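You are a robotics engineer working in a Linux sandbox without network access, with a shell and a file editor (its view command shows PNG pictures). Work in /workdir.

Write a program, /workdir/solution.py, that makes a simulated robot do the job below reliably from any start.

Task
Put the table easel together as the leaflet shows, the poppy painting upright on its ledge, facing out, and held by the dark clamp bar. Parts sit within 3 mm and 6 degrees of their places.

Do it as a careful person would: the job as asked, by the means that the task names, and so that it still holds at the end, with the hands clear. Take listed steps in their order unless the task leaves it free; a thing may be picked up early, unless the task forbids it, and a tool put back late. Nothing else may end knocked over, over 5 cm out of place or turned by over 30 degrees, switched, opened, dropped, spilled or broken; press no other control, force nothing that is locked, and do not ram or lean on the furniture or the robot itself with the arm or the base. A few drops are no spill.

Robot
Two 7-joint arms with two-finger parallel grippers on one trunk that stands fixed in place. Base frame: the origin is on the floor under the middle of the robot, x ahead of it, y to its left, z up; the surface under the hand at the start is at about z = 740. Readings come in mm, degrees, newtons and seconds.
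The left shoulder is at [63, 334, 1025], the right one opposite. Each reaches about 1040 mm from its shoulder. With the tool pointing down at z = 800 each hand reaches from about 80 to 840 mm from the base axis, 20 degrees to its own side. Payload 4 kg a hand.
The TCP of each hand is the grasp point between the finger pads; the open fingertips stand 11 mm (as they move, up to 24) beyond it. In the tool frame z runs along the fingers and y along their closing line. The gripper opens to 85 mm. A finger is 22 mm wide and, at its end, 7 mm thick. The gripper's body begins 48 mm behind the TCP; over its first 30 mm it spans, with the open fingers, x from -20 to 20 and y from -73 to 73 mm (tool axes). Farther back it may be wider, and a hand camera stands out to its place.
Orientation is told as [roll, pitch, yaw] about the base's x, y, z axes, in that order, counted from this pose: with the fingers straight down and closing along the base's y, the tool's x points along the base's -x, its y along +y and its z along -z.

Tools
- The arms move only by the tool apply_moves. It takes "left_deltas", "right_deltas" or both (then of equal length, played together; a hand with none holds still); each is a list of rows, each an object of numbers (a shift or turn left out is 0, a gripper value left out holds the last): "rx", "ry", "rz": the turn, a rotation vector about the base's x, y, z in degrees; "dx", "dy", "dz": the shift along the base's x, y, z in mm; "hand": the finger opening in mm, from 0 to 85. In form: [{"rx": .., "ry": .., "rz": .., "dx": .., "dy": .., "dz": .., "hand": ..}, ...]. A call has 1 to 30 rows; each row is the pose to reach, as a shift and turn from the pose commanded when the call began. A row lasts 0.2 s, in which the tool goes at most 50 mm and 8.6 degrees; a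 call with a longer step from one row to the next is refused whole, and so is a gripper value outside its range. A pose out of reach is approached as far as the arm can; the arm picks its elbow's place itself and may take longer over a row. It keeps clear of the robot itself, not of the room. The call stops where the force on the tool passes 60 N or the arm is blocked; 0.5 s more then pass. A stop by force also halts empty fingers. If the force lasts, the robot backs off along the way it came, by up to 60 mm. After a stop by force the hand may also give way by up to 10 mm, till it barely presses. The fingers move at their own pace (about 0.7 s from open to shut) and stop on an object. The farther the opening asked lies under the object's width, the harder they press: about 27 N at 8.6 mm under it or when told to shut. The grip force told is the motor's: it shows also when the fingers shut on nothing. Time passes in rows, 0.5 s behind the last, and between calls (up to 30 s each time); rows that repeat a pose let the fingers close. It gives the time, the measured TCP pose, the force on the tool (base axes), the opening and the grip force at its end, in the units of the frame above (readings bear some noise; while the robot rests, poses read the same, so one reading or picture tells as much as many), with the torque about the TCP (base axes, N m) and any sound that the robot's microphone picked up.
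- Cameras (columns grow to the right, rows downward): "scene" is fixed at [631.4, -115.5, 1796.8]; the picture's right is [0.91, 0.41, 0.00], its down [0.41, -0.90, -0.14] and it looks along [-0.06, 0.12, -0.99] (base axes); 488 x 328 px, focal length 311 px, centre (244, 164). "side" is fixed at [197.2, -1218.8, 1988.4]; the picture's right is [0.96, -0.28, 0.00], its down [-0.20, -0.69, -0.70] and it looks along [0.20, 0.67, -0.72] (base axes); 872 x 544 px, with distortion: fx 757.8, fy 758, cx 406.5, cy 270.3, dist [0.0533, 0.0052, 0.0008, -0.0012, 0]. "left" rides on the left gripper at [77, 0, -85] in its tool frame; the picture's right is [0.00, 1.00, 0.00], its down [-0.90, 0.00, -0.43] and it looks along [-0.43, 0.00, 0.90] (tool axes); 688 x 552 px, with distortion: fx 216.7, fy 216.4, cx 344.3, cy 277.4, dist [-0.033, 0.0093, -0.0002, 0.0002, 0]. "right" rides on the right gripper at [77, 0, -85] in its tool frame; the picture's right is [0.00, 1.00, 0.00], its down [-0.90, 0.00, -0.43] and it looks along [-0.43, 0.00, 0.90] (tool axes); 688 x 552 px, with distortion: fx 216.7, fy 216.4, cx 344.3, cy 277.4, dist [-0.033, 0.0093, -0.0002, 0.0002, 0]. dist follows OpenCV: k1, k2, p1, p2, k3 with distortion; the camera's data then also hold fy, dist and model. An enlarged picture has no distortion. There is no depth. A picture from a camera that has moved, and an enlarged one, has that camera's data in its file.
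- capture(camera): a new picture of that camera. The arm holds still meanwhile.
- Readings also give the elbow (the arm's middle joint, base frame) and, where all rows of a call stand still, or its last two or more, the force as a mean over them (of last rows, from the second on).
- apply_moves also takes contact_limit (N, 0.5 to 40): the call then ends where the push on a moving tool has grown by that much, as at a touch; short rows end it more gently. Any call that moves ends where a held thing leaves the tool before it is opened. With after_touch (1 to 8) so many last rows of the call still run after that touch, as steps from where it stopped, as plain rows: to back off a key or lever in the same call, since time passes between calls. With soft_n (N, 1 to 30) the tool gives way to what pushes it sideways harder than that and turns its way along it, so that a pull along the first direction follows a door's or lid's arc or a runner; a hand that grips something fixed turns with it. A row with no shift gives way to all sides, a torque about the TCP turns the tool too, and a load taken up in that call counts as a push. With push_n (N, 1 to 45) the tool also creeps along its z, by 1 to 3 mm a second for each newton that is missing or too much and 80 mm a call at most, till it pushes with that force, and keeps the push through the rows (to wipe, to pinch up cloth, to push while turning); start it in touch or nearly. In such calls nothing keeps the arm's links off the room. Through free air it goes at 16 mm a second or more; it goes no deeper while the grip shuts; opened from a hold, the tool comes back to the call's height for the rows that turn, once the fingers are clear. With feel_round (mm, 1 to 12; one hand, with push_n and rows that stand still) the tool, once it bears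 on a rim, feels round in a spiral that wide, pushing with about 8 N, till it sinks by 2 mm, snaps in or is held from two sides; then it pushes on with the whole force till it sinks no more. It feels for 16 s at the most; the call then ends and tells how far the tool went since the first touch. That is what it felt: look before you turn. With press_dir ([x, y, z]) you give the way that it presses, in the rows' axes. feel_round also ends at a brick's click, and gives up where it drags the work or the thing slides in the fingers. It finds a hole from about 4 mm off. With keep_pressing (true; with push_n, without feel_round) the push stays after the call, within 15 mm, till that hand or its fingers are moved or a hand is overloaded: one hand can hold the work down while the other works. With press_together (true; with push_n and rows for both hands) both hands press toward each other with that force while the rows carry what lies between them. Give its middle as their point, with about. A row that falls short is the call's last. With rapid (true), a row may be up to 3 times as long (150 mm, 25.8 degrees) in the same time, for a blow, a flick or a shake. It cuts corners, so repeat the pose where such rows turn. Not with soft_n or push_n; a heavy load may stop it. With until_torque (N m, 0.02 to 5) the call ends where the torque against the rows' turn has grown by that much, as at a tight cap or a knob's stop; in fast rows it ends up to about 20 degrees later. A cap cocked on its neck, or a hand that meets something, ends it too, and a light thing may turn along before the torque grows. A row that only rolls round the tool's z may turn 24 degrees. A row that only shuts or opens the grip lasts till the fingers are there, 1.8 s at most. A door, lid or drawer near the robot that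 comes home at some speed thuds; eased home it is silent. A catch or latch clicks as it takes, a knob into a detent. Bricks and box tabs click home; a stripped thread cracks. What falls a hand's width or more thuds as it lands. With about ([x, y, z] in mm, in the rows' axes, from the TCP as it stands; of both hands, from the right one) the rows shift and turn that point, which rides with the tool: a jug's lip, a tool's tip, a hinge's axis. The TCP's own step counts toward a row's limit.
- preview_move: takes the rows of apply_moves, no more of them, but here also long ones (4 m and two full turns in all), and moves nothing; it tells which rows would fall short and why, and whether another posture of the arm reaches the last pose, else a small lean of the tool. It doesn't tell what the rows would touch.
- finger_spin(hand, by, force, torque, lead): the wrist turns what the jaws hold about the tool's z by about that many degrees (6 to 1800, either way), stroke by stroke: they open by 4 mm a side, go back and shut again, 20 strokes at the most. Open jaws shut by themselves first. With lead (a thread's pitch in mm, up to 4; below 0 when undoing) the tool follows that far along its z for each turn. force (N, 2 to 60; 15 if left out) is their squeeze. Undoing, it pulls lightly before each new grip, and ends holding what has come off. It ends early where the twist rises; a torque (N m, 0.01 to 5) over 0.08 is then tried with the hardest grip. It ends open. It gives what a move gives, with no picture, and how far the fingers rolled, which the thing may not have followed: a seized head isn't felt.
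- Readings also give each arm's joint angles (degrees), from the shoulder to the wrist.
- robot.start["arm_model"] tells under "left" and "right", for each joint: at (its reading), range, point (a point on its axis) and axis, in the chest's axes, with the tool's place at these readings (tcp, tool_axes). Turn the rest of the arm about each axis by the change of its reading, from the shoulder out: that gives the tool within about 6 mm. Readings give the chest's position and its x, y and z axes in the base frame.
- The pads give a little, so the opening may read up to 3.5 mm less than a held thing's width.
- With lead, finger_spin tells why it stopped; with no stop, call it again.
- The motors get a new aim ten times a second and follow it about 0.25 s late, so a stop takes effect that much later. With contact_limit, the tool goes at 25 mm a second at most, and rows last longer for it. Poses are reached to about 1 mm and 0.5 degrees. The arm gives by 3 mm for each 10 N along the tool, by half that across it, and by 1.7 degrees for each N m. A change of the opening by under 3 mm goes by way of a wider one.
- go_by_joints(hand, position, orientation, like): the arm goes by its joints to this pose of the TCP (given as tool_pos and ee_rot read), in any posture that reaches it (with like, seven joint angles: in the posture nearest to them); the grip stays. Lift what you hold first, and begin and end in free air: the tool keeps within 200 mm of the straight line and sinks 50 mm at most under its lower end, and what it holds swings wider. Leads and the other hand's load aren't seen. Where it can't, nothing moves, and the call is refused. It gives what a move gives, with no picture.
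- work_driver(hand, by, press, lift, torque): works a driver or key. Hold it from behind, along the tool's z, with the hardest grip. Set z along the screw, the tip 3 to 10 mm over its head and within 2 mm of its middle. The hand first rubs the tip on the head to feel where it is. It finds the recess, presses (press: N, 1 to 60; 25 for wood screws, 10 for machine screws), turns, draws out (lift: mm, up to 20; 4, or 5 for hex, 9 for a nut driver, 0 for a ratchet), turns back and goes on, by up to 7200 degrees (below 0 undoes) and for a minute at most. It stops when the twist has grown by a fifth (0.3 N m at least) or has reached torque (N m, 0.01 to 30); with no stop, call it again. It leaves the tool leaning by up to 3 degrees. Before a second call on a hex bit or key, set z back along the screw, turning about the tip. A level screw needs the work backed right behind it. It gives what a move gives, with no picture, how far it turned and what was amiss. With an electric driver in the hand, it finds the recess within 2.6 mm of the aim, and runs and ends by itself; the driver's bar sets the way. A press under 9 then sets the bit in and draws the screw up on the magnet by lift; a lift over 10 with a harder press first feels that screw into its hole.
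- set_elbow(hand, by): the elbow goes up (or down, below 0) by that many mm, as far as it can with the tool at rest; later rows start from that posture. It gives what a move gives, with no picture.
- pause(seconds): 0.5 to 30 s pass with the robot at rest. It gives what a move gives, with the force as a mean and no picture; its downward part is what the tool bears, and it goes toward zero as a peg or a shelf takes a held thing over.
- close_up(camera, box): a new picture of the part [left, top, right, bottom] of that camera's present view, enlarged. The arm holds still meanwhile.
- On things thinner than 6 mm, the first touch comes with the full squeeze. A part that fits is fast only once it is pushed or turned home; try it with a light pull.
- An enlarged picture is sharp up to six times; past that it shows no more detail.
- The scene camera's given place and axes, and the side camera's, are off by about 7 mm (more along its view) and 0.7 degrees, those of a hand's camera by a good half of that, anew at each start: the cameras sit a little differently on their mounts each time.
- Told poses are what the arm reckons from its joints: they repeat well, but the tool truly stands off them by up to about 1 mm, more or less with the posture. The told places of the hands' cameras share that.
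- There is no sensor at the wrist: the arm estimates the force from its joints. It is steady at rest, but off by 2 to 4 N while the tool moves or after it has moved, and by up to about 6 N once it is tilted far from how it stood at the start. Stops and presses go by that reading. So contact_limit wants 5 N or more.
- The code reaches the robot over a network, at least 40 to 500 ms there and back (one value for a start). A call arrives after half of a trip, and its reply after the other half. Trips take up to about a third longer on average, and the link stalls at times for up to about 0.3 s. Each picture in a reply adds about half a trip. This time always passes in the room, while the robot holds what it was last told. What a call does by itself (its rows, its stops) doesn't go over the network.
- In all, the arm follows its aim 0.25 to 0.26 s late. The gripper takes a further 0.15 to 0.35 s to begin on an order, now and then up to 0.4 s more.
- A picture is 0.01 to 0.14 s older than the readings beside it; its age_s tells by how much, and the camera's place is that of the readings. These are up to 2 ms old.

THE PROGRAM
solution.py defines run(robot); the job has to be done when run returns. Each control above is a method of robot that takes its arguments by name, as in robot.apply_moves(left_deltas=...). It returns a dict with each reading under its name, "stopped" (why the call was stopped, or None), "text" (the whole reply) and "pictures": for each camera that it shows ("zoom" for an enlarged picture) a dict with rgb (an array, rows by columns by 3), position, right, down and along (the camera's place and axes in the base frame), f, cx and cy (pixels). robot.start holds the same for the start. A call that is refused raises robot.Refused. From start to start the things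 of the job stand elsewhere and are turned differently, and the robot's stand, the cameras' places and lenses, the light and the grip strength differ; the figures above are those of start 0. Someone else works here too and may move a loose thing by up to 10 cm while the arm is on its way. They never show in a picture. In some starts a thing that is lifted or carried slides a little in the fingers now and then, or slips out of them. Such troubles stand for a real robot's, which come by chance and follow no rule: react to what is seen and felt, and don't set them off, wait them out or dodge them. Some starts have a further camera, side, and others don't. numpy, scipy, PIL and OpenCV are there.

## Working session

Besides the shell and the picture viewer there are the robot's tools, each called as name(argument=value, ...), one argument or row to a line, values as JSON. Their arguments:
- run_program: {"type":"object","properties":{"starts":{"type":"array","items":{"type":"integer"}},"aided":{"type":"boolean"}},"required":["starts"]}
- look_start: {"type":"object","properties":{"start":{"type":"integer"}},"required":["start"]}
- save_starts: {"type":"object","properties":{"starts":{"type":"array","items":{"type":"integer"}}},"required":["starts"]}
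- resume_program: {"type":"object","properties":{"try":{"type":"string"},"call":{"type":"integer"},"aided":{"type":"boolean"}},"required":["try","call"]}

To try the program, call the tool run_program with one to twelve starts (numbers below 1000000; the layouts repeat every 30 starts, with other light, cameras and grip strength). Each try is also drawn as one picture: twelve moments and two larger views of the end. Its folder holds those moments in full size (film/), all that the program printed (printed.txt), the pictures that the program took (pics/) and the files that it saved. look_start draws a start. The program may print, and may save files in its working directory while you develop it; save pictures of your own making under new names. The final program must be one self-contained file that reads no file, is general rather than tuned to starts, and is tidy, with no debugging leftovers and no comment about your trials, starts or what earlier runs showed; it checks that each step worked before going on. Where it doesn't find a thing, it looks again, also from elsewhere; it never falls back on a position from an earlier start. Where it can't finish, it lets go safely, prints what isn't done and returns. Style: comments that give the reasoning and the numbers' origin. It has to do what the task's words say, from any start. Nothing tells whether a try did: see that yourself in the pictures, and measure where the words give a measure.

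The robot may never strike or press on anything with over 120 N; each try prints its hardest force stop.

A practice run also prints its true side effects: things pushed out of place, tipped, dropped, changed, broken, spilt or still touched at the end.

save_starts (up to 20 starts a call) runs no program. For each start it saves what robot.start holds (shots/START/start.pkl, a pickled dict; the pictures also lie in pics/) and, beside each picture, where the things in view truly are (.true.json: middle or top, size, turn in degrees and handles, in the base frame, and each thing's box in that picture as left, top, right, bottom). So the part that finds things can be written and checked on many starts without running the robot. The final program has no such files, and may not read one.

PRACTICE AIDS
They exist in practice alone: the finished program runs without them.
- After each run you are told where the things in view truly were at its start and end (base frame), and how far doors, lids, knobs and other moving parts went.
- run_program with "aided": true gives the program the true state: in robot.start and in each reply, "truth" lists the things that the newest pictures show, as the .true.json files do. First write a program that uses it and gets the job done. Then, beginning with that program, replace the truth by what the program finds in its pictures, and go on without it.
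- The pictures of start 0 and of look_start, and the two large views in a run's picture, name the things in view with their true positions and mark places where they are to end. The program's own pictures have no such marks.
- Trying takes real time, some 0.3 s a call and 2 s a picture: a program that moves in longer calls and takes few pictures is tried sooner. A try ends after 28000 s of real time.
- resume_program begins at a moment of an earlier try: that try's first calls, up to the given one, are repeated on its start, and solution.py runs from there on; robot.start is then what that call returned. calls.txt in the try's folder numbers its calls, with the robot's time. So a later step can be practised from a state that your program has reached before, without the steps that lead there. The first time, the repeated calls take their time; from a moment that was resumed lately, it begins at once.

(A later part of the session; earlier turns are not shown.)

```bash
cd /workdir && ls && wc -l src/*.py && cat src/j_work.py
```

```text
final_045.py
pics
runs
shots
solution.py
src
src_bak026
src_bak027
src_bak030
src_bak034
src_bak036
src_bak042
start0
tools
v
    95 src/a_geom.py
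   151 src/b_shapes.py
   316 src/c_vision.py
    94 src/d_kin.py
   100 src/dev_rec.py
   162 src/e_hand.py
   187 src/f_bench.py
   209 src/g_survey.py
   286 src/h_steps.py
   279 src/i_handling.py
   321 src/j_work.py
    78 src/probe_lib.py
  2278 total
# ---------------------------------------------------------------------------
# Fitting parts, checking them, and getting over setbacks
# ---------------------------------------------------------------------------

TRIES = 10  # at one step
# How a part may have slid between the pads (tool axes): turned about their closing line, and shifted.
SLIDES = np.array([shift(x, 0, z) @ turned for turned in (turn(y=angle) for angle in range(-30, 31))
                   for x in range(-8, 9, 2) for z in range(-6, 15, 2)])


def shows_poppies(view, T):
    """Whether the front of a painting at T has blooms, redder than its canvas, above its middle. Its back is plain."""
    y, z = np.meshgrid(np.arange(-70, 71, 2), np.arange(25, 106, 2))
    rgb = view.colours(view.project(apply(T, np.dstack([np.full(y.shape, -5), y, z])))[0])
    redness = (rgb[..., 0] - rgb[..., 1]) / (rgb[..., 0] + rgb[..., 1] + 20)
    blooms = redness > np.median(redness) + 0.06
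    log('poppies', blooms.mean(), z[blooms].mean() if blooms.any() else None)  #DEV
    return blooms.mean() > 0.02 and z[blooms].mean() > PAINTING.middle[2]


class Work(Handling):
    def standing(self, parts):
        """What is known of the base, and of the given parts in it, before another look at them."""
        guesses = {self.base: Guess(BASE, self.base.pose, [2, 2, 0.1, *LEVEL, 1], BASE.middle)}
        for step in [step for step in self.steps if step.part in parts]:
            if step.part.shape is POST:
                # It has 0.3 mm of play in its socket, and stands upright until the ledge's weight tips it forward.
                guesses[step.part] = Guess(POST, step.seat(), [0.25, 0.25, 0.4, 0.15, 0.6, 1], np.zeros(3), True)
            else:
                guesses[step.part] = Guess(step.part.shape, step.part.pose, [1.5] * 6, np.zeros(3), True)
        return guesses

    def in_fingers(self, hand, T):
        """What is known of a held part: it can slide between the pads, and turn about their closing line."""
        pads = inv(T) @ hand.pads
        closing = np.abs(pads[:3, 1]) > 0.7
        return Guess(hand.load.shape, T, np.r_[np.where(closing, 1, 4), np.where(closing, 5, 1)], pads[:3, 3])

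    def make_out(self, views, guesses):
        """Fits parts (each with its guess) all at once, so that the cameras' errors cancel between them.

        Notes their poses. Gives whether each is there, leaving out those of which too little shows to tell.
        """
        def merit(sightings):
            return np.mean([seen.support for seen in sightings if seen.samples > 20] or [0])

        sightings = fit(views, list(guesses.values()), self.things(guesses), 4)
        if merit(sightings) < SURE:
            others = [fit(views, list(guesses.values()), self.things(guesses), reach) for reach in (1, 16)]
            sightings = max([sightings] + [each for each in others if merit(each) > merit(sightings) + 0.02], key=merit)
        DEV.show('measure')  #DEV
        there = {}
        for part, seen in zip(guesses, sightings):
            DEV.compare(part, seen, f'  moved {gap(guesses[part].pose, seen.pose)}')  #DEV
            if seen.samples > (20 if seen.support > SEEN else 100):
                there[part] = seen.support > SEEN
            if there.get(part, True):
                part.pose = seen.pose
                if part.fitted:
                    part.place = inv(sightings[0].pose) @ part.pose
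        return there

    def make_out_on(self, views, step, guess, candidates):
        """Finds the step's part, at its guess or a candidate pose, and what carries it. Gives what isn't there."""
        seen = locate(views, guess, self.things([step.part]), candidates)
        there = self.make_out(views, {**self.standing(step.carriers), step.part: guess._replace(pose=seen.pose)})
        return [part for part in [step.part, *step.carriers] if not there.get(part, part is not step.part)]

    def measure(self, hand, step, watchers):
        """Finds the held part and what it is to go on in the same pictures."""
        part, expected = hand.load, hand.at @ hand.hold
        views = [self.view(each, step.mouths(), 35) for each in watchers]
        views.append(self.view(watchers[-1], np.vstack([step.mouths(), apply(expected, part.shape.corners)]), 70))
        slid = hand.pads @ SLIDES @ inv(hand.pads) @ expected
        for each in self.make_out_on(views, step, self.in_fingers(hand, expected), slid):
            raise Setback(f"the {each.name} isn't to be seen where it should be")
        log('  rel', gap(step.seat(), part.pose))  #DEV
        hand.hold = inv(hand.at) @ part.pose

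    def steady(self, hand):
        """Holds the base by the foot on the hand's side: pushed sideways, it slides at 2 N."""
        foot = self.base.pose @ shift(y=101 * hand.side) @ turn(z=90)
        obstacles = self.obstacles(hand)
        grips = [foot @ pinch(0, 58 * end, 12, end, tilt, 22) for end in (1, -1) for tilt in (25, 15)]
        grips = [T for T in grips if finger_room(obstacles, 45, T) > 4]
        k = self.travel(hand, [[T @ shift(z=-50), T] for T in grips], 45)
        if k is None:
            return False
        if not hand.feel_to(grips[k]):
            raise Setback("the steadying hand met something")
        hand.grip(0)
        return True

    def watch(self, hand, step):
        """Brings the other hand to where it sees the joint. Gives the hands whose cameras do."""
        other = self.other(hand)
        sights = [(azimuth, elevation) for round_by, elevation in step.sights
                  for azimuth in (180 + round_by * hand.side, -round_by * hand.side)]
        if step.part.shape is PEG and self.steady(other):
            return [hand, other]
        return [hand, other] if self.face(other, step.mouths().mean(0) + (0, 0, 10), sights, 220) else [hand]

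    def ease_in(self, hand, step, rim, watchers):
        """Brings the part past an edge that it meets rim mm short of its seat. Gives the aim's allowance.

        The base slides under the least drag, so a part that bears on the edge is lifted, looked at
        again and tried a little to the side. Going 4.5 mm too far presses with 7 N or so.
        """
        way = step.direction()
        across = np.array([self.base.pose[:3, 0], np.cross(way, self.base.pose[:3, 0])])
        # Friction leaves the arm some tenths of a mm off its aim, alike in like moves.
        allowance = gap(hand.at @ hand.hold, hand.aim @ hand.hold)
        for k, aside in enumerate(step.asides):
            allowance[:3] -= allowance[:3] @ way * way
            aside = np.r_[aside @ across, 0, 0, 0]
            hand.play([moved(step.short_of_seat(rim + mm), allowance + aside) @ inv(hand.hold)
                       for mm in (4, 2, 0.5, -1, -2.5, -4.5, -4.5)])
            miss = gap(step.short_of_seat(rim), hand.at @ hand.hold)
            log('  peck', k, aside[:3], miss)  #DEV
            if miss[:3] @ way > 1.8:
                return allowance + aside
            allowance -= 0.4 * (miss - aside)
            hand.play([shift(*(-mm * way)) @ hand.aim for mm in (4, 9, 9)])
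            if k % 5 == 1:
                self.measure(hand, step, watchers)
        raise Setback("it catches on an edge")

    def insert(self, hand, step, watchers):
        allowance = np.zeros(6)
        for rim in [rim for rim in step.rims if rim < step.to_go() + 2]:
            if step.to_go() > rim + 8:
                hand.feel_to(moved(step.short_of_seat(rim + 4), allowance) @ inv(hand.hold))
            allowance = self.ease_in(hand, step, rim, watchers)
        hand.feel_to(moved(step.short_of_seat(-1), allowance) @ inv(hand.hold))
        hand.press(step.direction(), step.push)

    def inspect(self, step, views):
        """Looks for the step's part, let go, in its place or on the way there, and notes whether it is home."""
        part = step.part
        way = [step.short_of_seat(mm) @ turn(x=roll) for mm in np.arange(0, step.depth, 2) for roll in range(-4, 5)]
        if part in self.make_out_on(views, step, Guess(part.shape, step.seat(), [2] * 6, np.zeros(3)), way):
            part.pose = None
        elif step.seated():
            part.place = inv(self.base.pose) @ part.pose
        log('INSPECT', step.title, DEV.rec.n, part.pose is not None and (gap(step.seat(), part.pose), step.seated()))  #DEV
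        self.settle()

    def check_easel(self, current=None):
        """Looks the easel over from both sides of its front: what has been fitted, and the current step's part.

        Gives the steps that are amiss and can't be done again, because later parts cover theirs.
        """
        whole = apply(self.base.pose, box(-60, 40, -112, 112, 0, FOOT_Z + TIP_Z))
        views = []
        for hand in [hand for hand in self.hands if not hand.load]:
            self.park(self.other(hand))
            for rounds in ((60, 70, 80), (30, 0, -30)):
                sights = [(180 - round_by * hand.side, elevation) for elevation in (25, 35, 50) for round_by in rounds]
                if self.face(hand, whole.mean(0), sights, 320, (90, -90, 0), 25):
                    views.append(self.view(hand, whole, 20))
        seen = locate(views, self.standing([])[self.base], self.things([self.base]))
        if seen.support < SEEN:
            self.lose(self.base)
            raise Setback("the easel isn't to be seen where it stood")
        self.base.pose = seen.pose
        self.settle()
        if current:
            self.inspect(current, views)
        done = [step for step in self.steps if step.part.fitted]
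        there = self.make_out(views, self.standing([step.part for step in done]))
        log('CHECK', [(step.title, there.get(step.part), bool(step.seated()), round(float(step.to_go()), 1), round(float(step.off(0)[0]), 1)) for step in done])  #DEV
        if there.get(self.painting):
            there[self.painting] = any(shows_poppies(view, self.painting.pose) for view in views)
        amiss = [step for step in done if step.part in there and not (there[step.part] and step.seated())]
        while amiss and (amiss[-1] is done.pop() or not self.ledge.fitted):
            part = amiss.pop().part
            part.place = None
            if not there[part]:
                self.lose(part)
        self.settle()
        return amiss

    def find_front(self, hand):
        """The painting's shape is alike in four poses: a look at its face tells which it is in.

        Face down, it is taken to have fallen from upright by the shortest way.
        """
        middle = shift(*PAINTING.middle)
        poses = [self.painting.pose @ middle @ half @ inv(middle) for half in HALF_TURNS]
        for P in sorted(poses, key=lambda P: (P[2, 0] > 0.5, apart(P, self.base.pose)[1])):
            if P[2, 0] > 0.5:
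                self.painting.pose = P
                return
            ahead = 180 if P[2, 0] < -0.9 else np.degrees(np.arctan2(-P[1, 0], -P[0, 0]))
            sights = [(ahead + round_by, elevation) for elevation in (45, 55, 70) for round_by in (0, 30, -30)]
            if self.face(hand, apply(P, PAINTING.middle), sights, 260):
                view = self.view(hand, apply(P, PAINTING.corners), 20)
                seen = locate([view], Guess(PAINTING, P, [1] * 6, PAINTING.middle), self.things([self.painting]))
                DEV.show('front')  #DEV
                DEV.compare(self.painting, seen, 'front')  #DEV
                if seen.support < SEEN:
                    break
                if shows_poppies(view, seen.pose):
                    self.painting.pose = seen.pose
                    return
        self.lose(self.painting)
        raise Setback("its poppies aren't to be seen")

    def put_in(self, step):
        part = step.part
        if not step.known():
            self.find_missing(self.focus, [(90, 62), (-90, 62)])  # from the sides this time
        if not step.known():
            raise Impasse(f"the {step.title if part.pose is None else 'base'} isn't to be found")
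        hand = next((each for each in self.hands if each.load is part), None)
        if hand is None:
            self.free_hands(keep=False)
            if part is self.painting and not step.engaged():
                self.find_front(self.nearer_hand(step))
            hand = self.pick(step)
        self.park(self.other(hand))
        engaged = step.engaged()

        def way():
            return [T @ inv(hand.hold) for T in step.lead_in() + [step.short_of_seat(mm) for mm in (step.depth, 5)]]

        if not engaged and self.travel(hand, [way()]) is None:
            raise Setback("there is no way to its place")
        self.leaflet_back = 0
        watchers = self.watch(hand, step)
        self.measure(hand, step, watchers)
        if not engaged:
            if finger_room(self.obstacles(hand), round(hand.opening), *way()) < 0:
                self.free_hands(keep=False)
                raise Setback("it has slid too far in the fingers")
            hand.move([step.short_of_seat(step.depth + 6) @ inv(hand.hold)], pace=0.2)
            self.measure(hand, step, watchers)
        self.insert(hand, step, watchers)
        self.measure(hand, step, watchers)
        if not step.engaged():
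            raise Setback("it didn't go in")
        for each in watchers:
            self.withdraw(each)
        places = np.vstack([apply(T, part.shape.corners) for T in (step.seat(), part.pose)])
        self.focus = places.mean(0)
        self.inspect(step, [self.view(each, places, 60) for each in watchers])
        if not part.fitted:
            raise Setback("it isn't home")

    def free_hands(self, keep):
        """Backs the hands off. A part that is still held loose is put back where it came from, unless it is kept."""
        for hand in sorted(self.hands, key=lambda hand: hand.load is not None):
            step = next((step for step in self.steps if step.part is hand.load), None)
            if hand.has_lost_load():
                self.withdraw(hand)
                self.lose(step.part)
            elif step is None or step.engaged():
                self.withdraw(hand)
            else:
                inside = step.depth + step.hover - step.to_go() if step.known() else 0
                if inside > 5 and step.off(step.to_go())[0] < 30:
                    hand.move([shift(*-inside * step.direction()) @ hand.at], pace=0.2)
                if not keep:
                    self.park(self.other(hand))
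                    self.leaflet_back = self.leeway(step.part.shape, step.part.origin)
                    self.lay(hand, step.part.origin)

    def recover(self, step, keep):
        """Finds out anew how things stand: in the easel if the trouble was there, and on the table."""
        part = step.part
        self.free_hands(keep)
        where = self.focus if part.pose is None else apply(part.pose, part.shape.middle)
        if self.base.pose is not None and where is not None and not part.fitted:
            if np.linalg.norm((where - self.base.pose[:3, 3])[:2]) < 105:
                self.check_easel(None if any(hand.load for hand in self.hands) else step)
        if self.base.pose is None or not (part.fitted or step.engaged()):
            self.find_missing(where)

    def assemble(self):
        """Works through the steps. Gives those that the last check finds amiss."""
        self.survey()
        setbacks, unsure = collections.Counter(), False
        while True:
            waiting = [step for step in self.steps if not step.part.fitted]
            step = (waiting or self.steps[-1:])[0]
            try:
                if unsure:
                    self.recover(step, keep=setbacks[step] % 2)  # every other time with a new grasp
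                elif waiting:
                    self.put_in(step)
                else:
                    amiss = self.check_easel()
                    if all(step.part.fitted for step in self.steps):
                        return amiss
                unsure = False
            except (Setback, self.robot.Refused) as trouble:
                print(f"The {step.title}: {trouble}.")
                setbacks[step] += 1
                unsure = True
                if setbacks[step] == TRIES:
                    raise Impasse(f"{TRIES} tries at the {step.title} came to nothing") from trouble

    def stand_back(self):
        """Lets go of everything and takes the hands away, as far as each can."""
        with contextlib.suppress(Setback, self.robot.Refused):
            self.free_hands(keep=False)
        for hand in self.hands:
            with contextlib.suppress(Setback, self.robot.Refused):
                self.park(hand)


def run(robot):
    work = Work(robot)
    try:
        amiss = ", ".join(step.title for step in work.assemble())
        print(f"Not seen in place at the end: {amiss}." if amiss else "The easel is together and has been checked.")
    except (Impasse, Setback, robot.Refused) as trouble:
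        undone = [step.title for step in work.steps if not step.part.fitted] or ["the last check"]
        print(f"Not done: {', '.join(undone)} ({trouble}).")
    finally:
        work.stand_back()
```

```bash
cd /workdir && cat src/h_steps.py
```

```text
# ---------------------------------------------------------------------------
# The leaflet's steps: where each part belongs, and how it may be held on the way there
# ---------------------------------------------------------------------------

SOCKET_Z, FOOT_Z = 38.0, 4.0  # the mouth and the floor of the base's sockets
TIP_Z, SHOULDER_Z = 258.0, 240.0  # on a post
HALF_TURNS = [np.eye(4), turn(z=180), turn(x=180), turn(y=180)]


def pinch(x, y, z, side, tilt, width):
    """A grasp: the tool closing along a part's x, with the middle of its fingertips' end at x, y, z.

    It leans out to one side by tilt, with the camera on that side.
    """
    return shift(x, y, z) @ turn(x=-side * tilt) @ turn(z=-90 * side) @ DOWN @ shift(z=-fingertip(width))


def width_in(shape, grasp):
    return round(np.ptp(shape.corners @ grasp[:3, 1]))


def upper_axis(P):
    """Which of a part's own axes points up."""
    return max((way * axis for axis in (X, Y, Z) for way in (1, -1)), key=lambda axis: P[2, :3] @ axis)


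def passing_grasps(shape, up, new_up):
    """Rows of like grasps, from a part's middle outward, that come from above both now and with new_up pointing up.

    To tip it over, the hand leans half-way toward that side. A peg that has rolled up to a wall
    may be taken askew, as it turns with the closing fingers, and with their very edge.
    """
    body, yaws = (shape.solids[0], (0, 22, -22, 45)) if shape is PEG else (shape.corners, (0,))
    leans = [(tilt, apply(turn(*(yaw + quarter) * up), np.roll(up, 1)))
             for yaw in yaws for tilt in (0, 20, 35) for quarter in (0, 90, 180, 270)]
    for tilt, along in leans if new_up @ up else [(tilt, new_up) for tilt in (45, 35, 55)]:
        axes, across = np.array([up, along]), np.cross(along, up)
        half, width = np.ptp(body @ axes.T, axis=0) / 2, round(np.ptp(shape.corners @ across))
        middle = ((body @ axes.T).min(0) + half) @ axes + ((shape.corners @ across).min() + width / 2) * across
        lean = np.array([np.cos(np.radians(tilt)), np.sin(np.radians(tilt))])
        outs = sorted(itertools.product(*(np.arange(-3, max(-2, reach - 10), 7) for reach in half)), key=sum)
        # The fingertips' corners stay 2 mm off the board.
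        tips = [middle + np.maximum(out, 11 * lean[::-1] + 2 - half) @ axes
                for out in outs + [(-3, 7)] * (tilt == 0) if width < 70 and (half - out).min() < 30]
        for closing in (across, -across):
            tool = np.c_[np.cross(lean @ axes, closing), closing, -lean @ axes]
            yield [pose(tool, tip) @ shift(z=-fingertip(width)) for tip in tips]


class Step:
    way = np.array([0.0, 0.0, -1.0])  # in which the part goes in, in the easel's axes
    side = None  # of the hand that has to do it, if only one can
    push = 8.0  # N, to bring it home
    hover = 30.0  # mm before its mouth, where it is first looked at
    # Where to try if it catches (mm, across its way): steps of a little less than the tightest joint's play.
    asides = 0.45 * np.array([(0, 0), (0, 0), (0, 0), (0, 1), (0, -1), (1, 0), (-1, 0),
                              (1, 1), (-1, -1), (1, -1), (-1, 1)])
    # Each kind of step also tells its depth (mm from the mouth to the seat), its marks (points of the part
    # by which its place is judged) and its sights (from where the other hand watches, best first: so far
    # round to its own side, and so high, in degrees).

    def __init__(self, bench, part, carriers):
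        self.bench, self.part, self.carriers = bench, part, carriers
        self.title = part.name

    @property
    def rims(self):
        """How far short of its seat the part meets edges on which it may catch."""
        return [self.depth]

    def lying(self):
        return self.part.pose

    def alike(self):
        """The poses that the part can't be told from."""
        return [self.part.pose]

    def next_up(self):
        """The part's axes that it should be tipped up to; none if it rests on a side from which it can be taken.

        The fingers can't span its length, so from any other side it goes by way of standing on end.
        """
        if any(P[2, 2] > 0.7 for P in self.alike()):
            return []
        return [Z] if upper_axis(self.part.pose) @ Y else [Y, -Y]

    def direction(self):
        return self.bench.base.pose[:3, :3] @ self.way

    def short_of_seat(self, mm):
        return shift(*(-mm * self.direction())) @ self.seat()

    def lead_in(self):
        """The last poses of the carry."""
        return [self.short_of_seat(self.depth + self.hover)]

    def to_go(self):
        return gap(self.part.pose, self.seat())[:3] @ self.direction()

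    def off(self, mm):
        """Distance and angle of the part from the pose so far short of its seat."""
        T = self.short_of_seat(mm)
        misses = apply(self.part.pose, self.marks) - apply(T, self.marks)
        return np.linalg.norm(misses, axis=1).max(), apart(T, self.part.pose)[1]

    def known(self):
        return all(each.pose is not None for each in [self.part, *self.carriers])

    def engaged(self):
        """Whether the part is so far in that it stays there by itself."""
        if not self.known():
            return False
        dist, angle = self.off(self.to_go())
        return self.to_go() < self.rims[-1] - 4 and dist < 10 and angle < 15

    def seated(self):
        """Sideways its joint holds it truer than a picture can tell, so the depth decides. The task allows 3 mm."""
        misses = apply(self.part.pose, self.marks) - apply(self.seat(), self.marks)
        return self.engaged() and np.abs(misses @ self.direction()).max() < 2.2


class PostStep(Step):
    depth, push = SOCKET_Z - FOOT_Z, 6.0
    marks = [(0, 0, 0), (0, 0, HOLE_Z)]
    sights = [(20, 30), (40, 40), (40, 55)]

    def __init__(self, bench, part, side):
        super().__init__(bench, part, [bench.base])
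        self.side, self.title = side, ("right post", "left post")[side > 0]

    def seat(self):
        return self.bench.base.pose @ shift(0, self.side * POST_Y, FOOT_Z)

    def mouths(self):
        return apply(self.seat(), [(0, 0, self.depth)])

    def alike(self):
        return [self.part.pose @ S for S in HALF_TURNS[:2]]

    def next_up(self):
        return []

    def grasps(self, side):
        """Lists of grasps; a later list is for when no grasp of an earlier one will do."""
        # Held at a slant, a lying post comes upright by half a turn of the wrist. The fingertips reach far
        # beyond its middle where battens lift it. Lying on a narrow side, it is taken the other way across.
        for yaw, width, height in ((90 - 90 * side, 20, 14), (-90, 14, 20), (90, 14, 20)):
            for beyond in (height / 2 + 5, height / 2 - 2):
                yield [turn(z=yaw) @ pinch(0, 11 * np.cos(np.radians(tilt)) - beyond, z, 1, tilt, width)
                       for z in (82, 100, 120) for tilt in (50, 45, 55, 40, 60)]


class PegStep(Step):
    depth, push, hover = 18.0, 4.0, 14.0
    marks = [(0, 0, 0)]
    sights = [(10, 25), (25, 30), (40, 45)]
    asides = 2.5 * Step.asides  # its round tip finds the hole from 1.5 mm off
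    lean = 25.0  # the peg is round: turned about its axis, the hand leans past the post

    def __init__(self, bench, part, post, side):
        super().__init__(bench, part, [post, bench.base])
        self.side, self.title = side, ("right peg", "left peg")[side > 0]
        self.way = np.array([0.0, -side, 0.0])

    @property
    def rims(self):
        return [self.depth - 5]  # a tip that catches is 2 mm in, and the post gives by 3 mm

    def seat(self):
        return self.carriers[0].pose @ shift(0, 7 * self.side, HOLE_Z) @ turn(z=90 - 90 * self.side)

    def mouths(self):
        return apply(self.seat(), [(0, 0, 0)])

    def lying(self):
        # The highlight on its brass pin blurs its tilt and height: it lies level, or stands on its head.
        P = self.part.pose
        axes, stance, height = (self.bench.base.pose, turn(x=-90), 18) if self.next_up() else (P, np.eye(4), 7)
        lowest = self.bench.floor(P[:3, 3]) + height
        return levelled(pose(axes[:3, :3], P[:3, 3]), P[2, 3] if P[2, 3] > lowest + 4 else lowest) @ stance

    def alike(self):
        return [self.lying() @ turn(y=way * self.lean) for way in (1, -1)]

    def next_up(self):
        return [X, -X, Z, -Z] if upper_axis(self.part.pose) @ Y else []

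    def grasps(self, side):
        # By the outer end of its head and leaning outward, so that the 22 mm wide fingers stop short of the post.
        for way in (-side, side):  # to the front if it can: behind, the camera comes close to the painting
            yield [turn(y=way * self.lean) @ pinch(0, 12.3, -1.0, 1, 13, 14)]


class BarStep(Step):
    """A bar that goes over both posts, down to a height above their feet."""

    marks = [(0, -POST_Y, 0), (0, POST_Y, 0)]
    sights = [(10, 20), (25, 20), (45, 20), (65, 15), (80, 20), (40, 40)]
    asides = 0.7 * np.outer((0, 0, 0, 1, -1, 2, -2, 0.5, -0.5, 1.5, -1.5), (0, 1))  # fore and aft the posts taper

    def __init__(self, bench, part, height):
        super().__init__(bench, part, bench.posts)
        self.height, self.depth = height, TIP_Z - height

    @property
    def rims(self):
        return [height - self.height for height in (TIP_Z, SHOULDER_Z) if height > self.height]

    def short_of_seat(self, mm):
        left, right = (post.pose @ shift(z=self.height + mm) for post in self.carriers)
        up = self.bench.base.pose[:3, 2]
        back = unit(np.cross(left[:3, 3] - right[:3, 3], up))
        return pose(np.c_[back, np.cross(up, back), up], (left + right)[:3, 3] / 2)

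    def seat(self):
        return self.short_of_seat(0)

    def mouths(self):
        return np.array([apply(post.pose, (0, 0, TIP_Z)) for post in self.carriers])

    def alike(self):
        return [self.part.pose @ S for S in HALF_TURNS[:4 if self.part.shape is RAIL else 1]]

    def grasps(self, side):
        x, width = self.part.shape.middle[0], np.ptp(self.part.shape.corners[:, 0])
        # The fingertips end just above the bar's underside, or higher where something is in the way.
        if self.part.shape is LEDGE:
            # Low between the posts there is no room for the camera: the hand leans in from outside.
            for z in (4, 8):
                yield [pinch(x, side * y, z, side, tilt, width) for y, tilt in ((72, 30), (60, 30), (82, 25), (92, 20))]
        else:
            # High over a distant easel the arm only reaches with the hand leaning to its own side.
            for z in (2, 5, 8):
                yield [pinch(x, way * y, z + 11 * np.sin(np.radians(tilt)), way, tilt, width)
                       for way, y, tilt in ((side, 0, 0), (-side, 0, 0), (side, 10, 12), (side, 20, 22),
                                            (side, 30, 0), (side, -25, 0), (side, -25, 12))]


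class PaintingStep(Step):
    depth, push = 10.0, 4.0  # from the top of the ledge's lip
    marks = [(0, 0, 0), (0, 0, 120)]
    sights = [(65, 35), (45, 45), (80, 45)]

    def __init__(self, bench, part):
        super().__init__(bench, part, [bench.ledge, *bench.posts])

    def seat(self):
        # Its foot just behind the lip (x = -42) and its top just before the posts (x = -10), by half its
        # thickness and half a mm: only so can the clamp's tab pass it.
        foot = apply(self.bench.ledge.pose, (-36.5, 0, 15))
        top = np.mean([apply(post.pose, (-15.7, 0, 201)) for post in self.bench.posts], 0)
        upright = levelled(shift(*foot) @ pose(self.bench.ledge.pose[:3, :3]), foot[2])
        back, _, up = apply(inv(upright), top)
        return upright @ turn(y=np.degrees(np.arctan2(back, up)))

    def seated(self):
        return self.off(0)[0] < 2.8  # nothing holds it sideways

    def lead_in(self):
        over = self.short_of_seat(self.depth + self.hover)
        return [shift(*-60 * self.bench.base.pose[:3, 0]) @ over, over]

    def mouths(self):
        return apply(self.seat(), [(0, -90, 10), (0, 90, 10)])

    def grasps(self, side):
        # Over the middle of its top edge, 22 mm deep: it hangs straight, and the rear finger fits between the posts.
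        yield [pinch(0, 0, 98, way, tilt, 10) for way, tilt in ((side, 0), (-side, 0), (side, 15))]

    def edges(self):
        """Places on its top and side edges, with the axes of a tool that takes it there once it has fallen flat."""
        grasps = [pinch(0, y, 120, 1, 0, 10) for y in (0, 35, -35, 82, -82)]  # between and beside the posts
        grasps += [pinch(0, 90 * side, z, side, 90, 10) for z in (60, 80, 45, 100, 30, 112) for side in (1, -1)]
        return [grasp @ shift(z=fingertip(10)) @ roll for grasp in grasps for roll in HALF_TURNS[:2]]


def leaflet_steps(bench):
    sides = (1, -1)
    on_pegs = HOLE_Z + 7  # the pegs' heads are 14 mm thick
    on_painting = on_pegs + 14 + 118  # the groove's floor, and the leaning painting
    return ([PostStep(bench, post, side) for post, side in zip(bench.posts, sides)]
            + [PegStep(bench, peg, post, side) for peg, post, side in zip(bench.pegs, bench.posts, sides)]
            + [BarStep(bench, bench.ledge, on_pegs), PaintingStep(bench, bench.painting),
               BarStep(bench, bench.clamp, on_painting), BarStep(bench, bench.rail, SHOULDER_Z)])
```

```bash
cd /workdir && cat src/i_handling.py src/e_hand.py
```

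```text
# ---------------------------------------------------------------------------
# Taking parts up and setting them down
# ---------------------------------------------------------------------------

LIFT = 45.0  # mm straight up, clear of the other parts
BACK = shift(z=-60)  # along the tool, to just before a grasp
SCOOP_OPENING = 38  # mm: the upper fingertip passes 6 mm or more over a flat painting


def at_most(count, items):
    return list(itertools.islice(items, count))


def finger_room(obstacles, opening, *poses):
    return min(room([(hand_shape(opening), np.eye(4))], T, obstacles, 5) for T in poses)


def way_in(obstacles, T, width):
    """The widest opening with which the fingers get round a part to the pose T, and their room; or None."""
    shut = finger_room(obstacles, width, T)
    for spare in (14, 9, 5) if shut > 0.5 else ():
        opened = finger_room(obstacles, width + spare, T, T @ shift(z=-20))
        if opened > 0.5:
            return width + spare, min(shut, opened)
    return None


def roomy_opening(obstacles, shape, P, grasp):
    """The opening for that grasp on a part at P, if the hand can also draw back and lift there; else None."""
    opening, _ = way_in(obstacles, P @ grasp, width_in(shape, grasp)) or (None, None)
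    if opening and finger_room(obstacles, opening, P @ grasp @ BACK, shift(z=LIFT) @ P @ grasp) > 4:
        return opening
    return None


def true_way_up(view, T):
    """The pose of a clamp bar that seems to lie flat at T: but for its tab, it is alike both ways up.

    Along the grain its colour changes by under 7 % in 2 mm; the two ends of a tab on top make steps of 20 %.
    """
    tab_up, tab_down = sorted([T, T @ shift(z=22) @ turn(x=180)], key=lambda P: P[2, 2])
    y, x = np.meshgrid(np.arange(-50, 51), np.arange(-26.5, -24, 0.5))
    rgb = view.colours(view.project(apply(tab_down, np.dstack([x, y, np.full(y.shape, 22)])))[0]).mean(0)
    steps = np.linalg.norm(rgb[2:] - rgb[:-2], axis=1) / (rgb[1:-1].mean(1) + 60)
    log('tab', steps[:30].max(), steps[-30:].max())  #DEV
    return tab_up if min(steps[:30].max(), steps[-30:].max()) > 0.1 else tab_down


class Handling(Survey):
    def nearer_hand(self, step):
        return self.hands[int((step.side or (inv(self.base.pose) @ step.part.pose)[1, 3]) > 0)]

    def leeway(self, shape, P):
        """How much of the leaflet's room, which is a cautious guess, a part that lies at P shows to be free."""
        farthest = apply(inv(self.board.pose) @ P, shape.corners)[:, 0].max()
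        return max(0, farthest + 25 - LEAFLET.corners[:, 0].min())

    def holds(self, hand, step):
        """Lists of ways to take the step's part that are clear here and on the way in: its pose, grasp, opening."""
        part = step.part
        obstacles = self.obstacles(hand, [part])
        poses = [part.pose] if step.engaged() else step.alike()
        for grasps in step.grasps(hand.side):
            options = []
            for (rank, grasp), P in itertools.product(enumerate(grasps), poses):
                width = width_in(part.shape, grasp)
                entry = (P @ grasp)[2, 2] < -0.55 and way_in(obstacles, P @ grasp, width)
                if entry:
                    way = [step.short_of_seat(mm) @ grasp for mm in np.linspace(0, step.depth + step.hover, 4)]
                    there = min(finger_room(obstacles, width, *way), finger_room(obstacles, width + 10, way[0]))
                    opening, here = entry
                    if there > 0.3:
                        options.append((min(here, 2) + there / 2 + opening / 6 - rank / 10, P, grasp, opening))
            if options:
                yield [option[1:] for option in sorted(options, key=lambda option: -option[0])[:5]]

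    def look_close(self, hand, step, P):
        """Brings the pose of the step's part, about to be taken at P, up to date: someone may have moved it."""
        part = step.part
        views = [self.view(hand, apply(P, part.shape.corners), 15)]
        seen = locate(views, Guess(part.shape, P, doubt(P, 0.7, 0.5, 2), part.shape.middle), self.things([part]))
        DEV.show('pick')  #DEV
        DEV.compare(part, seen, 'pick')  #DEV
        if seen.support < SEEN:
            self.lose(part)
            raise Setback("it no longer lies where it was seen")
        part.pose = true_way_up(views[0], seen.pose) if part is self.clamp and upper_axis(P) @ Z else seen.pose
        if apart(part.pose, seen.pose)[1] > 90:
            raise Setback("it lies the other way up")
        if not step.engaged():
            part.pose = min([step.lying(), *step.alike()], key=lambda Q: sum(apart(P, Q)))

    def seize(self, hand, step, grasp):
        """Shuts the fingers on the step's part, and lifts it clear if it is loose."""
        part, width = step.part, width_in(step.part.shape, grasp)
        hand.grip(0)
        if not min(width, 14) - 2.5 < hand.opening < width + 2.5:  # no wooden part is thinner where it may be held
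            raise Setback(f"the fingers shut to {hand.opening:.0f} mm, not {width}")
        hand.load, hand.hold, hand.width = part, inv(grasp), hand.opening
        if not step.engaged():
            part.origin = hand.aim @ hand.hold
            hand.move([shift(z=LIFT) @ hand.aim], pace=0.3)

    def take(self, hand, step, P, grasp, opening):
        """From just before the grasp: looks, goes in by feel and takes hold."""
        self.look_close(hand, step, P)
        T = step.part.pose @ grasp
        hand.move([T @ shift(z=-45)], opening)
        if not hand.feel_to(T):
            raise Setback("the fingers met something on their way")
        self.seize(hand, step, grasp)

    def lay(self, hand, P):
        """Sets the held part down by feel and lets go."""
        T = P @ inv(hand.hold)
        if self.travel(hand, [[shift(z=LIFT) @ T, T]]) is None:
            raise Setback("there is no way to set it down")
        hand.feel_to(T)
        self.withdraw(hand)

    def free_places(self, shape, P, up, obstacles):
        """Where on the board a part at P could rest with that axis up, at best close by on what bears it now."""
        if upper_axis(P) @ up:
            for mm, angle in [(0, 0), *itertools.product((12, 20, 35), range(0, 360, 45))]:
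                Q = shift(*apply(turn(z=angle), mm * X)) @ P
                if self.over_board(apply(Q, shape.middle)) and 0.5 < room([(shape, Q)], shift(z=3), obstacles) < 6:
                    yield Q
        flat = turn(*onto(P[:3, :3] @ up, Z)) @ pose(P[:3, :3]) @ shift(*-shape.middle)
        height = -apply(flat, shape.corners)[:, 2].min()
        spots = apply(self.board.pose, [(x, y, height) for x in range(-120, 121, 30) for y in range(-360, 361, 30)])
        margins = box(-7, 7, -7, 7, 2, 2)[::2]
        for spot in sorted(spots, key=lambda spot: np.linalg.norm(spot - apply(P, shape.middle))):
            Q = shift(*spot) @ flat
            raised = apply(shift(z=8) @ inv(self.board.pose) @ Q, shape.cloud)
            borne = raised[BOARD.distance(raised) < 0.5]
            if len(borne) and np.ptp(borne[:, 1]) > 100:  # it bridges two battens
                Q = shift(z=8) @ Q
            if all(room([(shape, Q)], shift(*margin), obstacles) > 1.5 for margin in margins):
                yield Q

    def passing_holds(self, hand, step, new_up):
        """Clear grasps within reach, each with its opening, by which the part can be set down with that axis up."""
        shape, P, obstacles = step.part.shape, step.lying(), self.obstacles(hand, [step.part])
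        for row in passing_grasps(shape, upper_axis(P), new_up):
            holds = ((grasp, roomy_opening(obstacles, shape, P, grasp)) for grasp in row
                     if finger_room([(shape, P)], width_in(shape, grasp) + 8, P @ grasp) > 3)
            for grasp, opening in at_most(1, (hold for hold in holds if hold[1])):
                if hand.chain.manages([P @ grasp @ BACK, P @ grasp, shift(z=2 * LIFT) @ P @ grasp]):
                    yield grasp, opening

    def handy(self, hand, step, P):
        """Whether the hand, or the step's own, could go on with the part if that lay at P or 4 mm short of there."""
        part, now = step.part, step.part.pose
        hand = self.nearer_hand(step) if step.side else hand
        part.pose = shift(*4 * unit((now - P)[:2, 3])) @ P
        handy = (any(any(self.passing_holds(hand, step, new_up)) for new_up in step.next_up())
                 or any(hand.chain.manages(path) for Q, grasp, _ in next(self.holds(hand, step), [])[:2]
                        for path in self.errands(hand, part, Q, grasp, step.lead_in() + [step.seat()])))
        part.pose = now
        return handy

    def errands(self, hand, part, P, grasp, goals):
        """The tool's clear paths, either way round, to take a part at P and bring it through the goal poses."""
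        T, way = P @ grasp, [Q @ grasp for Q in goals]
        movers = [(hand_shape(width_in(part.shape, grasp)), np.eye(4)), (part.shape, inv(grasp))]
        for long_way in (False, True):
            carry = self.route(hand, movers, shift(z=LIFT) @ T, way[0], self.obstacles(hand, [part]), long_way)
            if carry:
                yield [T @ BACK, T, *carry, *way, way[-1] @ BACK]

    def set_down_anew(self, hand, step, new_up):
        """Holds the step's part wherever it is free, and lays it where it is handier. Gives whether it did."""
        part, shape, start = step.part, step.part.shape, step.lying()
        obstacles, middle = self.obstacles(hand, [part]), shift(*apply(start, shape.middle))
        holds = at_most(4, self.passing_holds(hand, step, new_up))
        # Tipped and turned by half a turn, the part needs only a roll of the wrist.
        for yaw in () if not holds else (0, 180, 90, -90) if new_up @ upper_axis(start) else (180, 90, -90, 0):
            places = self.free_places(shape, middle @ turn(z=yaw) @ inv(middle) @ start, new_up, obstacles)
            options = ((P, [hold for hold in holds if roomy_opening(obstacles, shape, P, hold[0])])
                       for P in at_most(60, places) if sum(apart(start, P)) > 10 + 30 * part.asides)
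            options = at_most(3, ((P, usable) for P, usable in options if usable and self.handy(hand, step, P)))
            plans = [(path, P, *hold) for P, usable in options for hold in usable
                     for path in self.errands(hand, part, start, hold[0], [shift(z=LIFT) @ P, P])]
            k = self.travel(hand, [plan[0] for plan in plans], holds[0][1])
            log('aside', new_up, yaw, len(holds), len(options), k, k is not None and gap(start, plans[k][1]))  #DEV
            if k is not None:
                _, P, *hold = plans[k]
                self.take(hand, step, start, *hold)
                self.lay(hand, P)
                part.asides += 1
                return True
        return False

    def tip_over(self, hand, step):
        return any(self.set_down_anew(hand, step, new_up) for new_up in step.next_up())

    def set_aside(self, hand, step):
        return self.set_down_anew(hand, step, upper_axis(step.lying()))

    def scoop_paths(self, hand, step, edge, depth, slope):
        """The tool's clear paths that get a finger under that edge of the flat painting, lift it and carry it."""
        part, obstacles = step.part, self.obstacles(hand, [step.part])
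        E, grasp = part.pose @ edge, edge @ shift(z=depth - fingertip(10))
        up, tilt = np.sign(E[2, 1]), max(0, slope + np.degrees(np.arcsin(E[2, 2])))
        # It goes in 3 mm too far, so that the edge surely bears on the lower pad.
        before, under = (E @ shift(0, -5 * up, mm) @ turn(x=up * tilt)
                         @ shift(0, up * SCOOP_OPENING / 2, depth - fingertip(SCOOP_OPENING)) for mm in (-depth - 7, 3))
        above = shift(z=LIFT) @ before
        lifted = shift(z=np.ptp(PAINTING.corners @ edge[:3, 2]) * (E - under)[2, 2]) @ under
        if (finger_room(obstacles, SCOOP_OPENING, before, under) > -0.5  # it may brush the board
                and finger_room(obstacles, SCOOP_OPENING, above, lifted) > 4
                and finger_room(obstacles, 20, step.seat() @ grasp) > 0.3
                and hand.chain.manages([above, before, under, lifted], 2 * EASY)):
            for errand in self.errands(hand, part, lifted @ inv(grasp), grasp, step.lead_in() + [step.seat()]):
                yield [above, before, under] + errand[1:], grasp

    def scoop(self, hand, step):
        """Takes up the painting if it has fallen flat: it is too wide for the fingers to span. Gives whether it did.

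        Sloping by 35 degrees, the lower fingertip is 6 mm high: it fits under an edge that a batten, or the
        board's rim, lifts by 8 mm. Pinched there, the painting swings into line with the fingers as they rise.
        """
        if step.part is not self.painting or not upper_axis(step.part.pose) @ X:
            return False
        for depth in (15, 10, 7, 5, 3.5):
            plans = [plan for slope, edge in itertools.product((35, 45), step.edges())
                     for plan in self.scoop_paths(hand, step, edge, depth, slope)]
            k = self.travel(hand, [path for path, _ in plans], SCOOP_OPENING)
            log('scoop', hand.name, depth, len(plans), k, k is not None and (plans[k][1][:3, 3], plans[k][0][2][:3, 2]))  #DEV
            if k is not None:
                (_, before, under, lifted, *_), grasp = plans[k]
                self.lose(step.part)  # if this fails, it won't lie as it did
                if not hand.feel_to(before) or hand.play(between(before, under, 4, 2)):
                    raise Setback("the fingers met something on their way")
                hand.grip(0)
                hand.move([lifted], pace=0.2)
                self.seize(hand, step, grasp)
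                return True
        return False

    def fetch(self, hand, step):
        """Takes the step's part by a grasp with which the arm can do the whole step. Gives whether it did."""
        def paths(P, grasp, _):
            if step.engaged():
                return [[P @ grasp @ BACK, P @ grasp, step.seat() @ grasp]]
            return self.errands(hand, step.part, P, grasp, step.lead_in() + [step.seat()])

        for holds in self.holds(hand, step) if step.side in (None, hand.side) else ():
            plans = [(path, hold) for hold in holds for path in paths(*hold)]
            k = self.travel(hand, [path for path, _ in plans], holds[0][2])
            log('grasp', step.title, len(holds), len(plans), k)  #DEV
            if k is not None:
                self.take(hand, step, *plans[k][1])
                return True
        return False

    def pick(self, step):
        """Takes the step's part with the nearer hand, or else the other. Gives the hand that has it."""
        hands = [self.nearer_hand(step), self.other(self.nearer_hand(step))]
        attempts = list(itertools.product(hands, sorted({0, self.leeway(step.part.shape, step.part.pose)})))
        for means in [self.fetch] if step.engaged() else [self.fetch, self.scoop, self.tip_over, self.set_aside]:
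            for hand, self.leaflet_back in attempts:
                self.park(self.other(hand))
                if means(hand, step):
                    if hand.load:
                        return hand
                    raise Setback("it had to be set down otherwise first")
        raise Setback("there is no way to take it")

    def withdraw(self, hand):
        """Lets go of what the fingers are shut on, and backs away if their tips are near anything."""
        hand.load = None
        if hand.reading("gripper_force") > 5 or hand.opening < 3:
            hand.grip(min(85, hand.opening + 10))
        tips = Shape([box(-11, 11, -hand.opening / 2 - 7, hand.opening / 2 + 7, -20, 5)], spacing=5)
        if room([(tips, np.eye(4))], hand.pads, self.obstacles(hand)) < 20:
            hand.move([hand.aim @ BACK], pace=0.4)


# ---------------------------------------------------------------------------
# One arm: moves in absolute poses, its fingers and its camera
# ---------------------------------------------------------------------------


class Setback(Exception):
    """A step didn't work out; it may be tried again."""


class Impasse(Exception):
    """There is no use in trying on."""


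class Hand:
    def __init__(self, robot, readings, name):
        self.robot, self.readings, self.name = robot, readings, name
        self.side = 1 if name == "left" else -1
        chest = pose(np.array(readings["chest axes"]).T, readings["chest position"])
        self.chain = Chain(readings["arm_model"][name], chest)
        self.lens = readings["pictures"][name]
        self.mount = MOUNT
        self.aim = self.at  # the commanded pose, from which a call's rows count
        self.trail = []  # the way by which it last travelled
        self.load = None  # the part in the fingers
        self.hold = None  # its pose in the tool frame
        self.width = None  # what the fingers shut to on it

    def reading(self, key):
        return np.array(self.readings[f"{self.name}_{key}"], float)

    @property
    def at(self):
        axes = Rotation.from_euler("xyz", self.reading("ee_rot"), degrees=True).as_matrix()
        return pose(axes, self.reading("tool_pos")) @ DOWN

    @property
    def opening(self):
        return float(self.reading("opening"))

    @property
    def shape(self):
        return hand_shape(int(np.clip(round(self.opening), 0, 85)))

    @property
    def joints(self):
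        return self.reading("joint angles")[None]

    @property
    def pads(self):
        """The tool's pose, moved to where the fingertips bear on a part."""
        return self.at @ shift(z=fingertip(self.opening) - 5)

    def has_lost_load(self):
        return self.load is not None and self.opening < self.width - 4  # the pads give by up to 3.5 mm

    def note(self, reply):
        self.readings.update(reply)
        if self.load:
            self.load.pose = self.at @ self.hold

    def movers(self):
        return [(self.shape, np.eye(4))] + ([(self.load.shape, self.hold)] if self.load else [])

    def rows(self, poses, opening=None):
        rows, before = [], np.zeros(3)
        for T in poses:
            row = gap(self.aim, T)
            # Past half a turn the rotation vector has to go on growing, not flip.
            row[3:] = before = min(row[3:], row[3:] - 360 * unit(row[3:]), key=lambda r: np.linalg.norm(r - before))
            rows.append(dict(zip(("dx", "dy", "dz", "rx", "ry", "rz"), row.tolist())))
            if opening is not None:
                rows[-1]["hand"] = float(opening)
        return {f"{self.name}_deltas": rows}

    def reaches(self, path):
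        """Asks the robot, which also knows where its trunk and its other arm are."""
        turns = [B for A, B in zip(path, path[1:]) if sum(apart(A, B)) > 0.1] + path[-1:]
        return "fall short" not in self.robot.preview_move(**self.rows(turns[:30]))["text"]

    def play(self, poses, opening=None, **options):
        """Runs through the poses, one a row if that isn't too long. Gives why it was stopped, or None."""
        poses = through([self.aim] + poses, 48, 8.3)  # a row may be 50 mm and 8.6 degrees long, a call 30 rows
        for first in range(0, len(poses), 30):
            batch = poses[first:first + 30]
            reply = self.robot.apply_moves(**self.rows(batch, opening), **options)
            self.note(reply)
            self.aim = self.at if reply["stopped"] else batch[-1]
            if self.has_lost_load():
                raise Setback("it slipped out of the fingers")
            if reply["stopped"]:
                return reply["stopped"]
        return None

    def move(self, path, opening=None, pace=1.0):
        """Through free air along the path, easing off and in so that the arm is at rest afterwards."""
        dense = [self.aim] + through([self.aim] + path, 4.6 * pace, 0.8 * pace)  # tenths of a row
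        last, marks = len(dense) - 1, [0]
        while marks[-1] < last:
            marks.append(marks[-1] + max(1, min(10, marks[-1] + 3, (last - marks[-1] + 1) // 2)))
        stopped = self.play([dense[i] for i in marks[1:] + [last]], opening)
        dist, angle = apart(self.at, path[-1])
        # 12 N is twice what the force reading may be off by.
        if stopped or dist > 8 or angle > 3 or np.linalg.norm(self.reading("contact_force")) > 12 and dist > 1.5:
            self.play([self.at] * 2)  # so as not to bear on whatever is in the way
            self.aim = self.at
            raise Setback(f"the {self.name} arm fell short")
        if dist > 1.5 or angle > 1:  # poses are reached better than this: a sudden stop has put the aim off
            self.aim = self.at
            self.play(path[-1:] * 2)

    def feel(self, goal, newtons, step=5.0):
        """Goes slowly until the push has grown by so much. Gives why it was stopped, or None."""
        return self.play(between(self.aim, goal, step, 1.0) + [goal], contact_limit=newtons)

    def feel_to(self, goal):
        """Gives whether it got there. The force reading alone may stop it, so it sets off up to three times."""
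        for _ in range(3):
            if not self.feel(goal, 10):
                break
        return apart(self.at, goal)[0] < 2.5  # held up by 10 N, the arm would be 3 mm short

    def press(self, direction, newtons):
        """Pushes with up to that force, then eases off. Against a stop the arm yields 0.6 mm a newton."""
        if not self.feel(shift(*(0.7 * newtons * direction)) @ self.aim, max(5, newtons), 2.0):
            self.play([shift(*(gap(self.aim, self.at)[:3] @ direction * direction)) @ self.aim])

    def grip(self, opening):
        self.play([self.aim] * 3, opening)

    def change_posture(self, goal, angles):
        orientation = Rotation.from_matrix((goal @ DOWN)[:3, :3]).as_euler("xyz", degrees=True)
        try:
            self.note(self.robot.go_by_joints(hand=self.name, position=goal[:3, 3].tolist(),
                                              orientation=orientation.tolist(), like=angles.tolist()))
        except self.robot.Refused:
            return False
        self.aim = self.at
        return True

    def picture(self, points):
        """An enlarged picture that frames the points, six times at most: past that it shows no more."""
        local = apply(inv(self.at @ self.mount), points)
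        flat = np.clip(local[:, :2] / np.maximum(local[:, 2:], 1), -1.7, 1.7)
        k1, k2 = self.lens.get("dist", (0, 0))[:2]
        r2 = (flat ** 2).sum(1, keepdims=True)
        size = np.array(self.lens["rgb"].shape[1::-1])
        pixels = flat * (1 + k1 * r2 + k2 * r2 ** 2) * self.lens["f"] + (self.lens["cx"], self.lens["cy"])
        low, high = np.clip(pixels.min(0), 0, size), np.clip(pixels.max(0), 0, size)
        half = size / 2 * np.clip(((high - low) / size).max(), 1 / 6, 0.9)
        middle = np.clip((low + high) / 2, half, size - half)
        frame = np.r_[middle - half, middle + half].round().astype(int).tolist()
        return self.robot.close_up(camera=self.name, box=frame)["pictures"]["zoom"]


def viewpoint(eye, azimuth, elevation, roll):
    """The tool pose that has the camera at eye and points down from that azimuth and elevation.

    With no roll the camera is on the hand's underside, or on the azimuth's side of an upright hand.
    """
    return shift(*eye) @ turn(z=azimuth - 180) @ turn(y=elevation - 90) @ DOWN @ turn(z=roll) @ shift(*-MOUNT[:3, 3])
```

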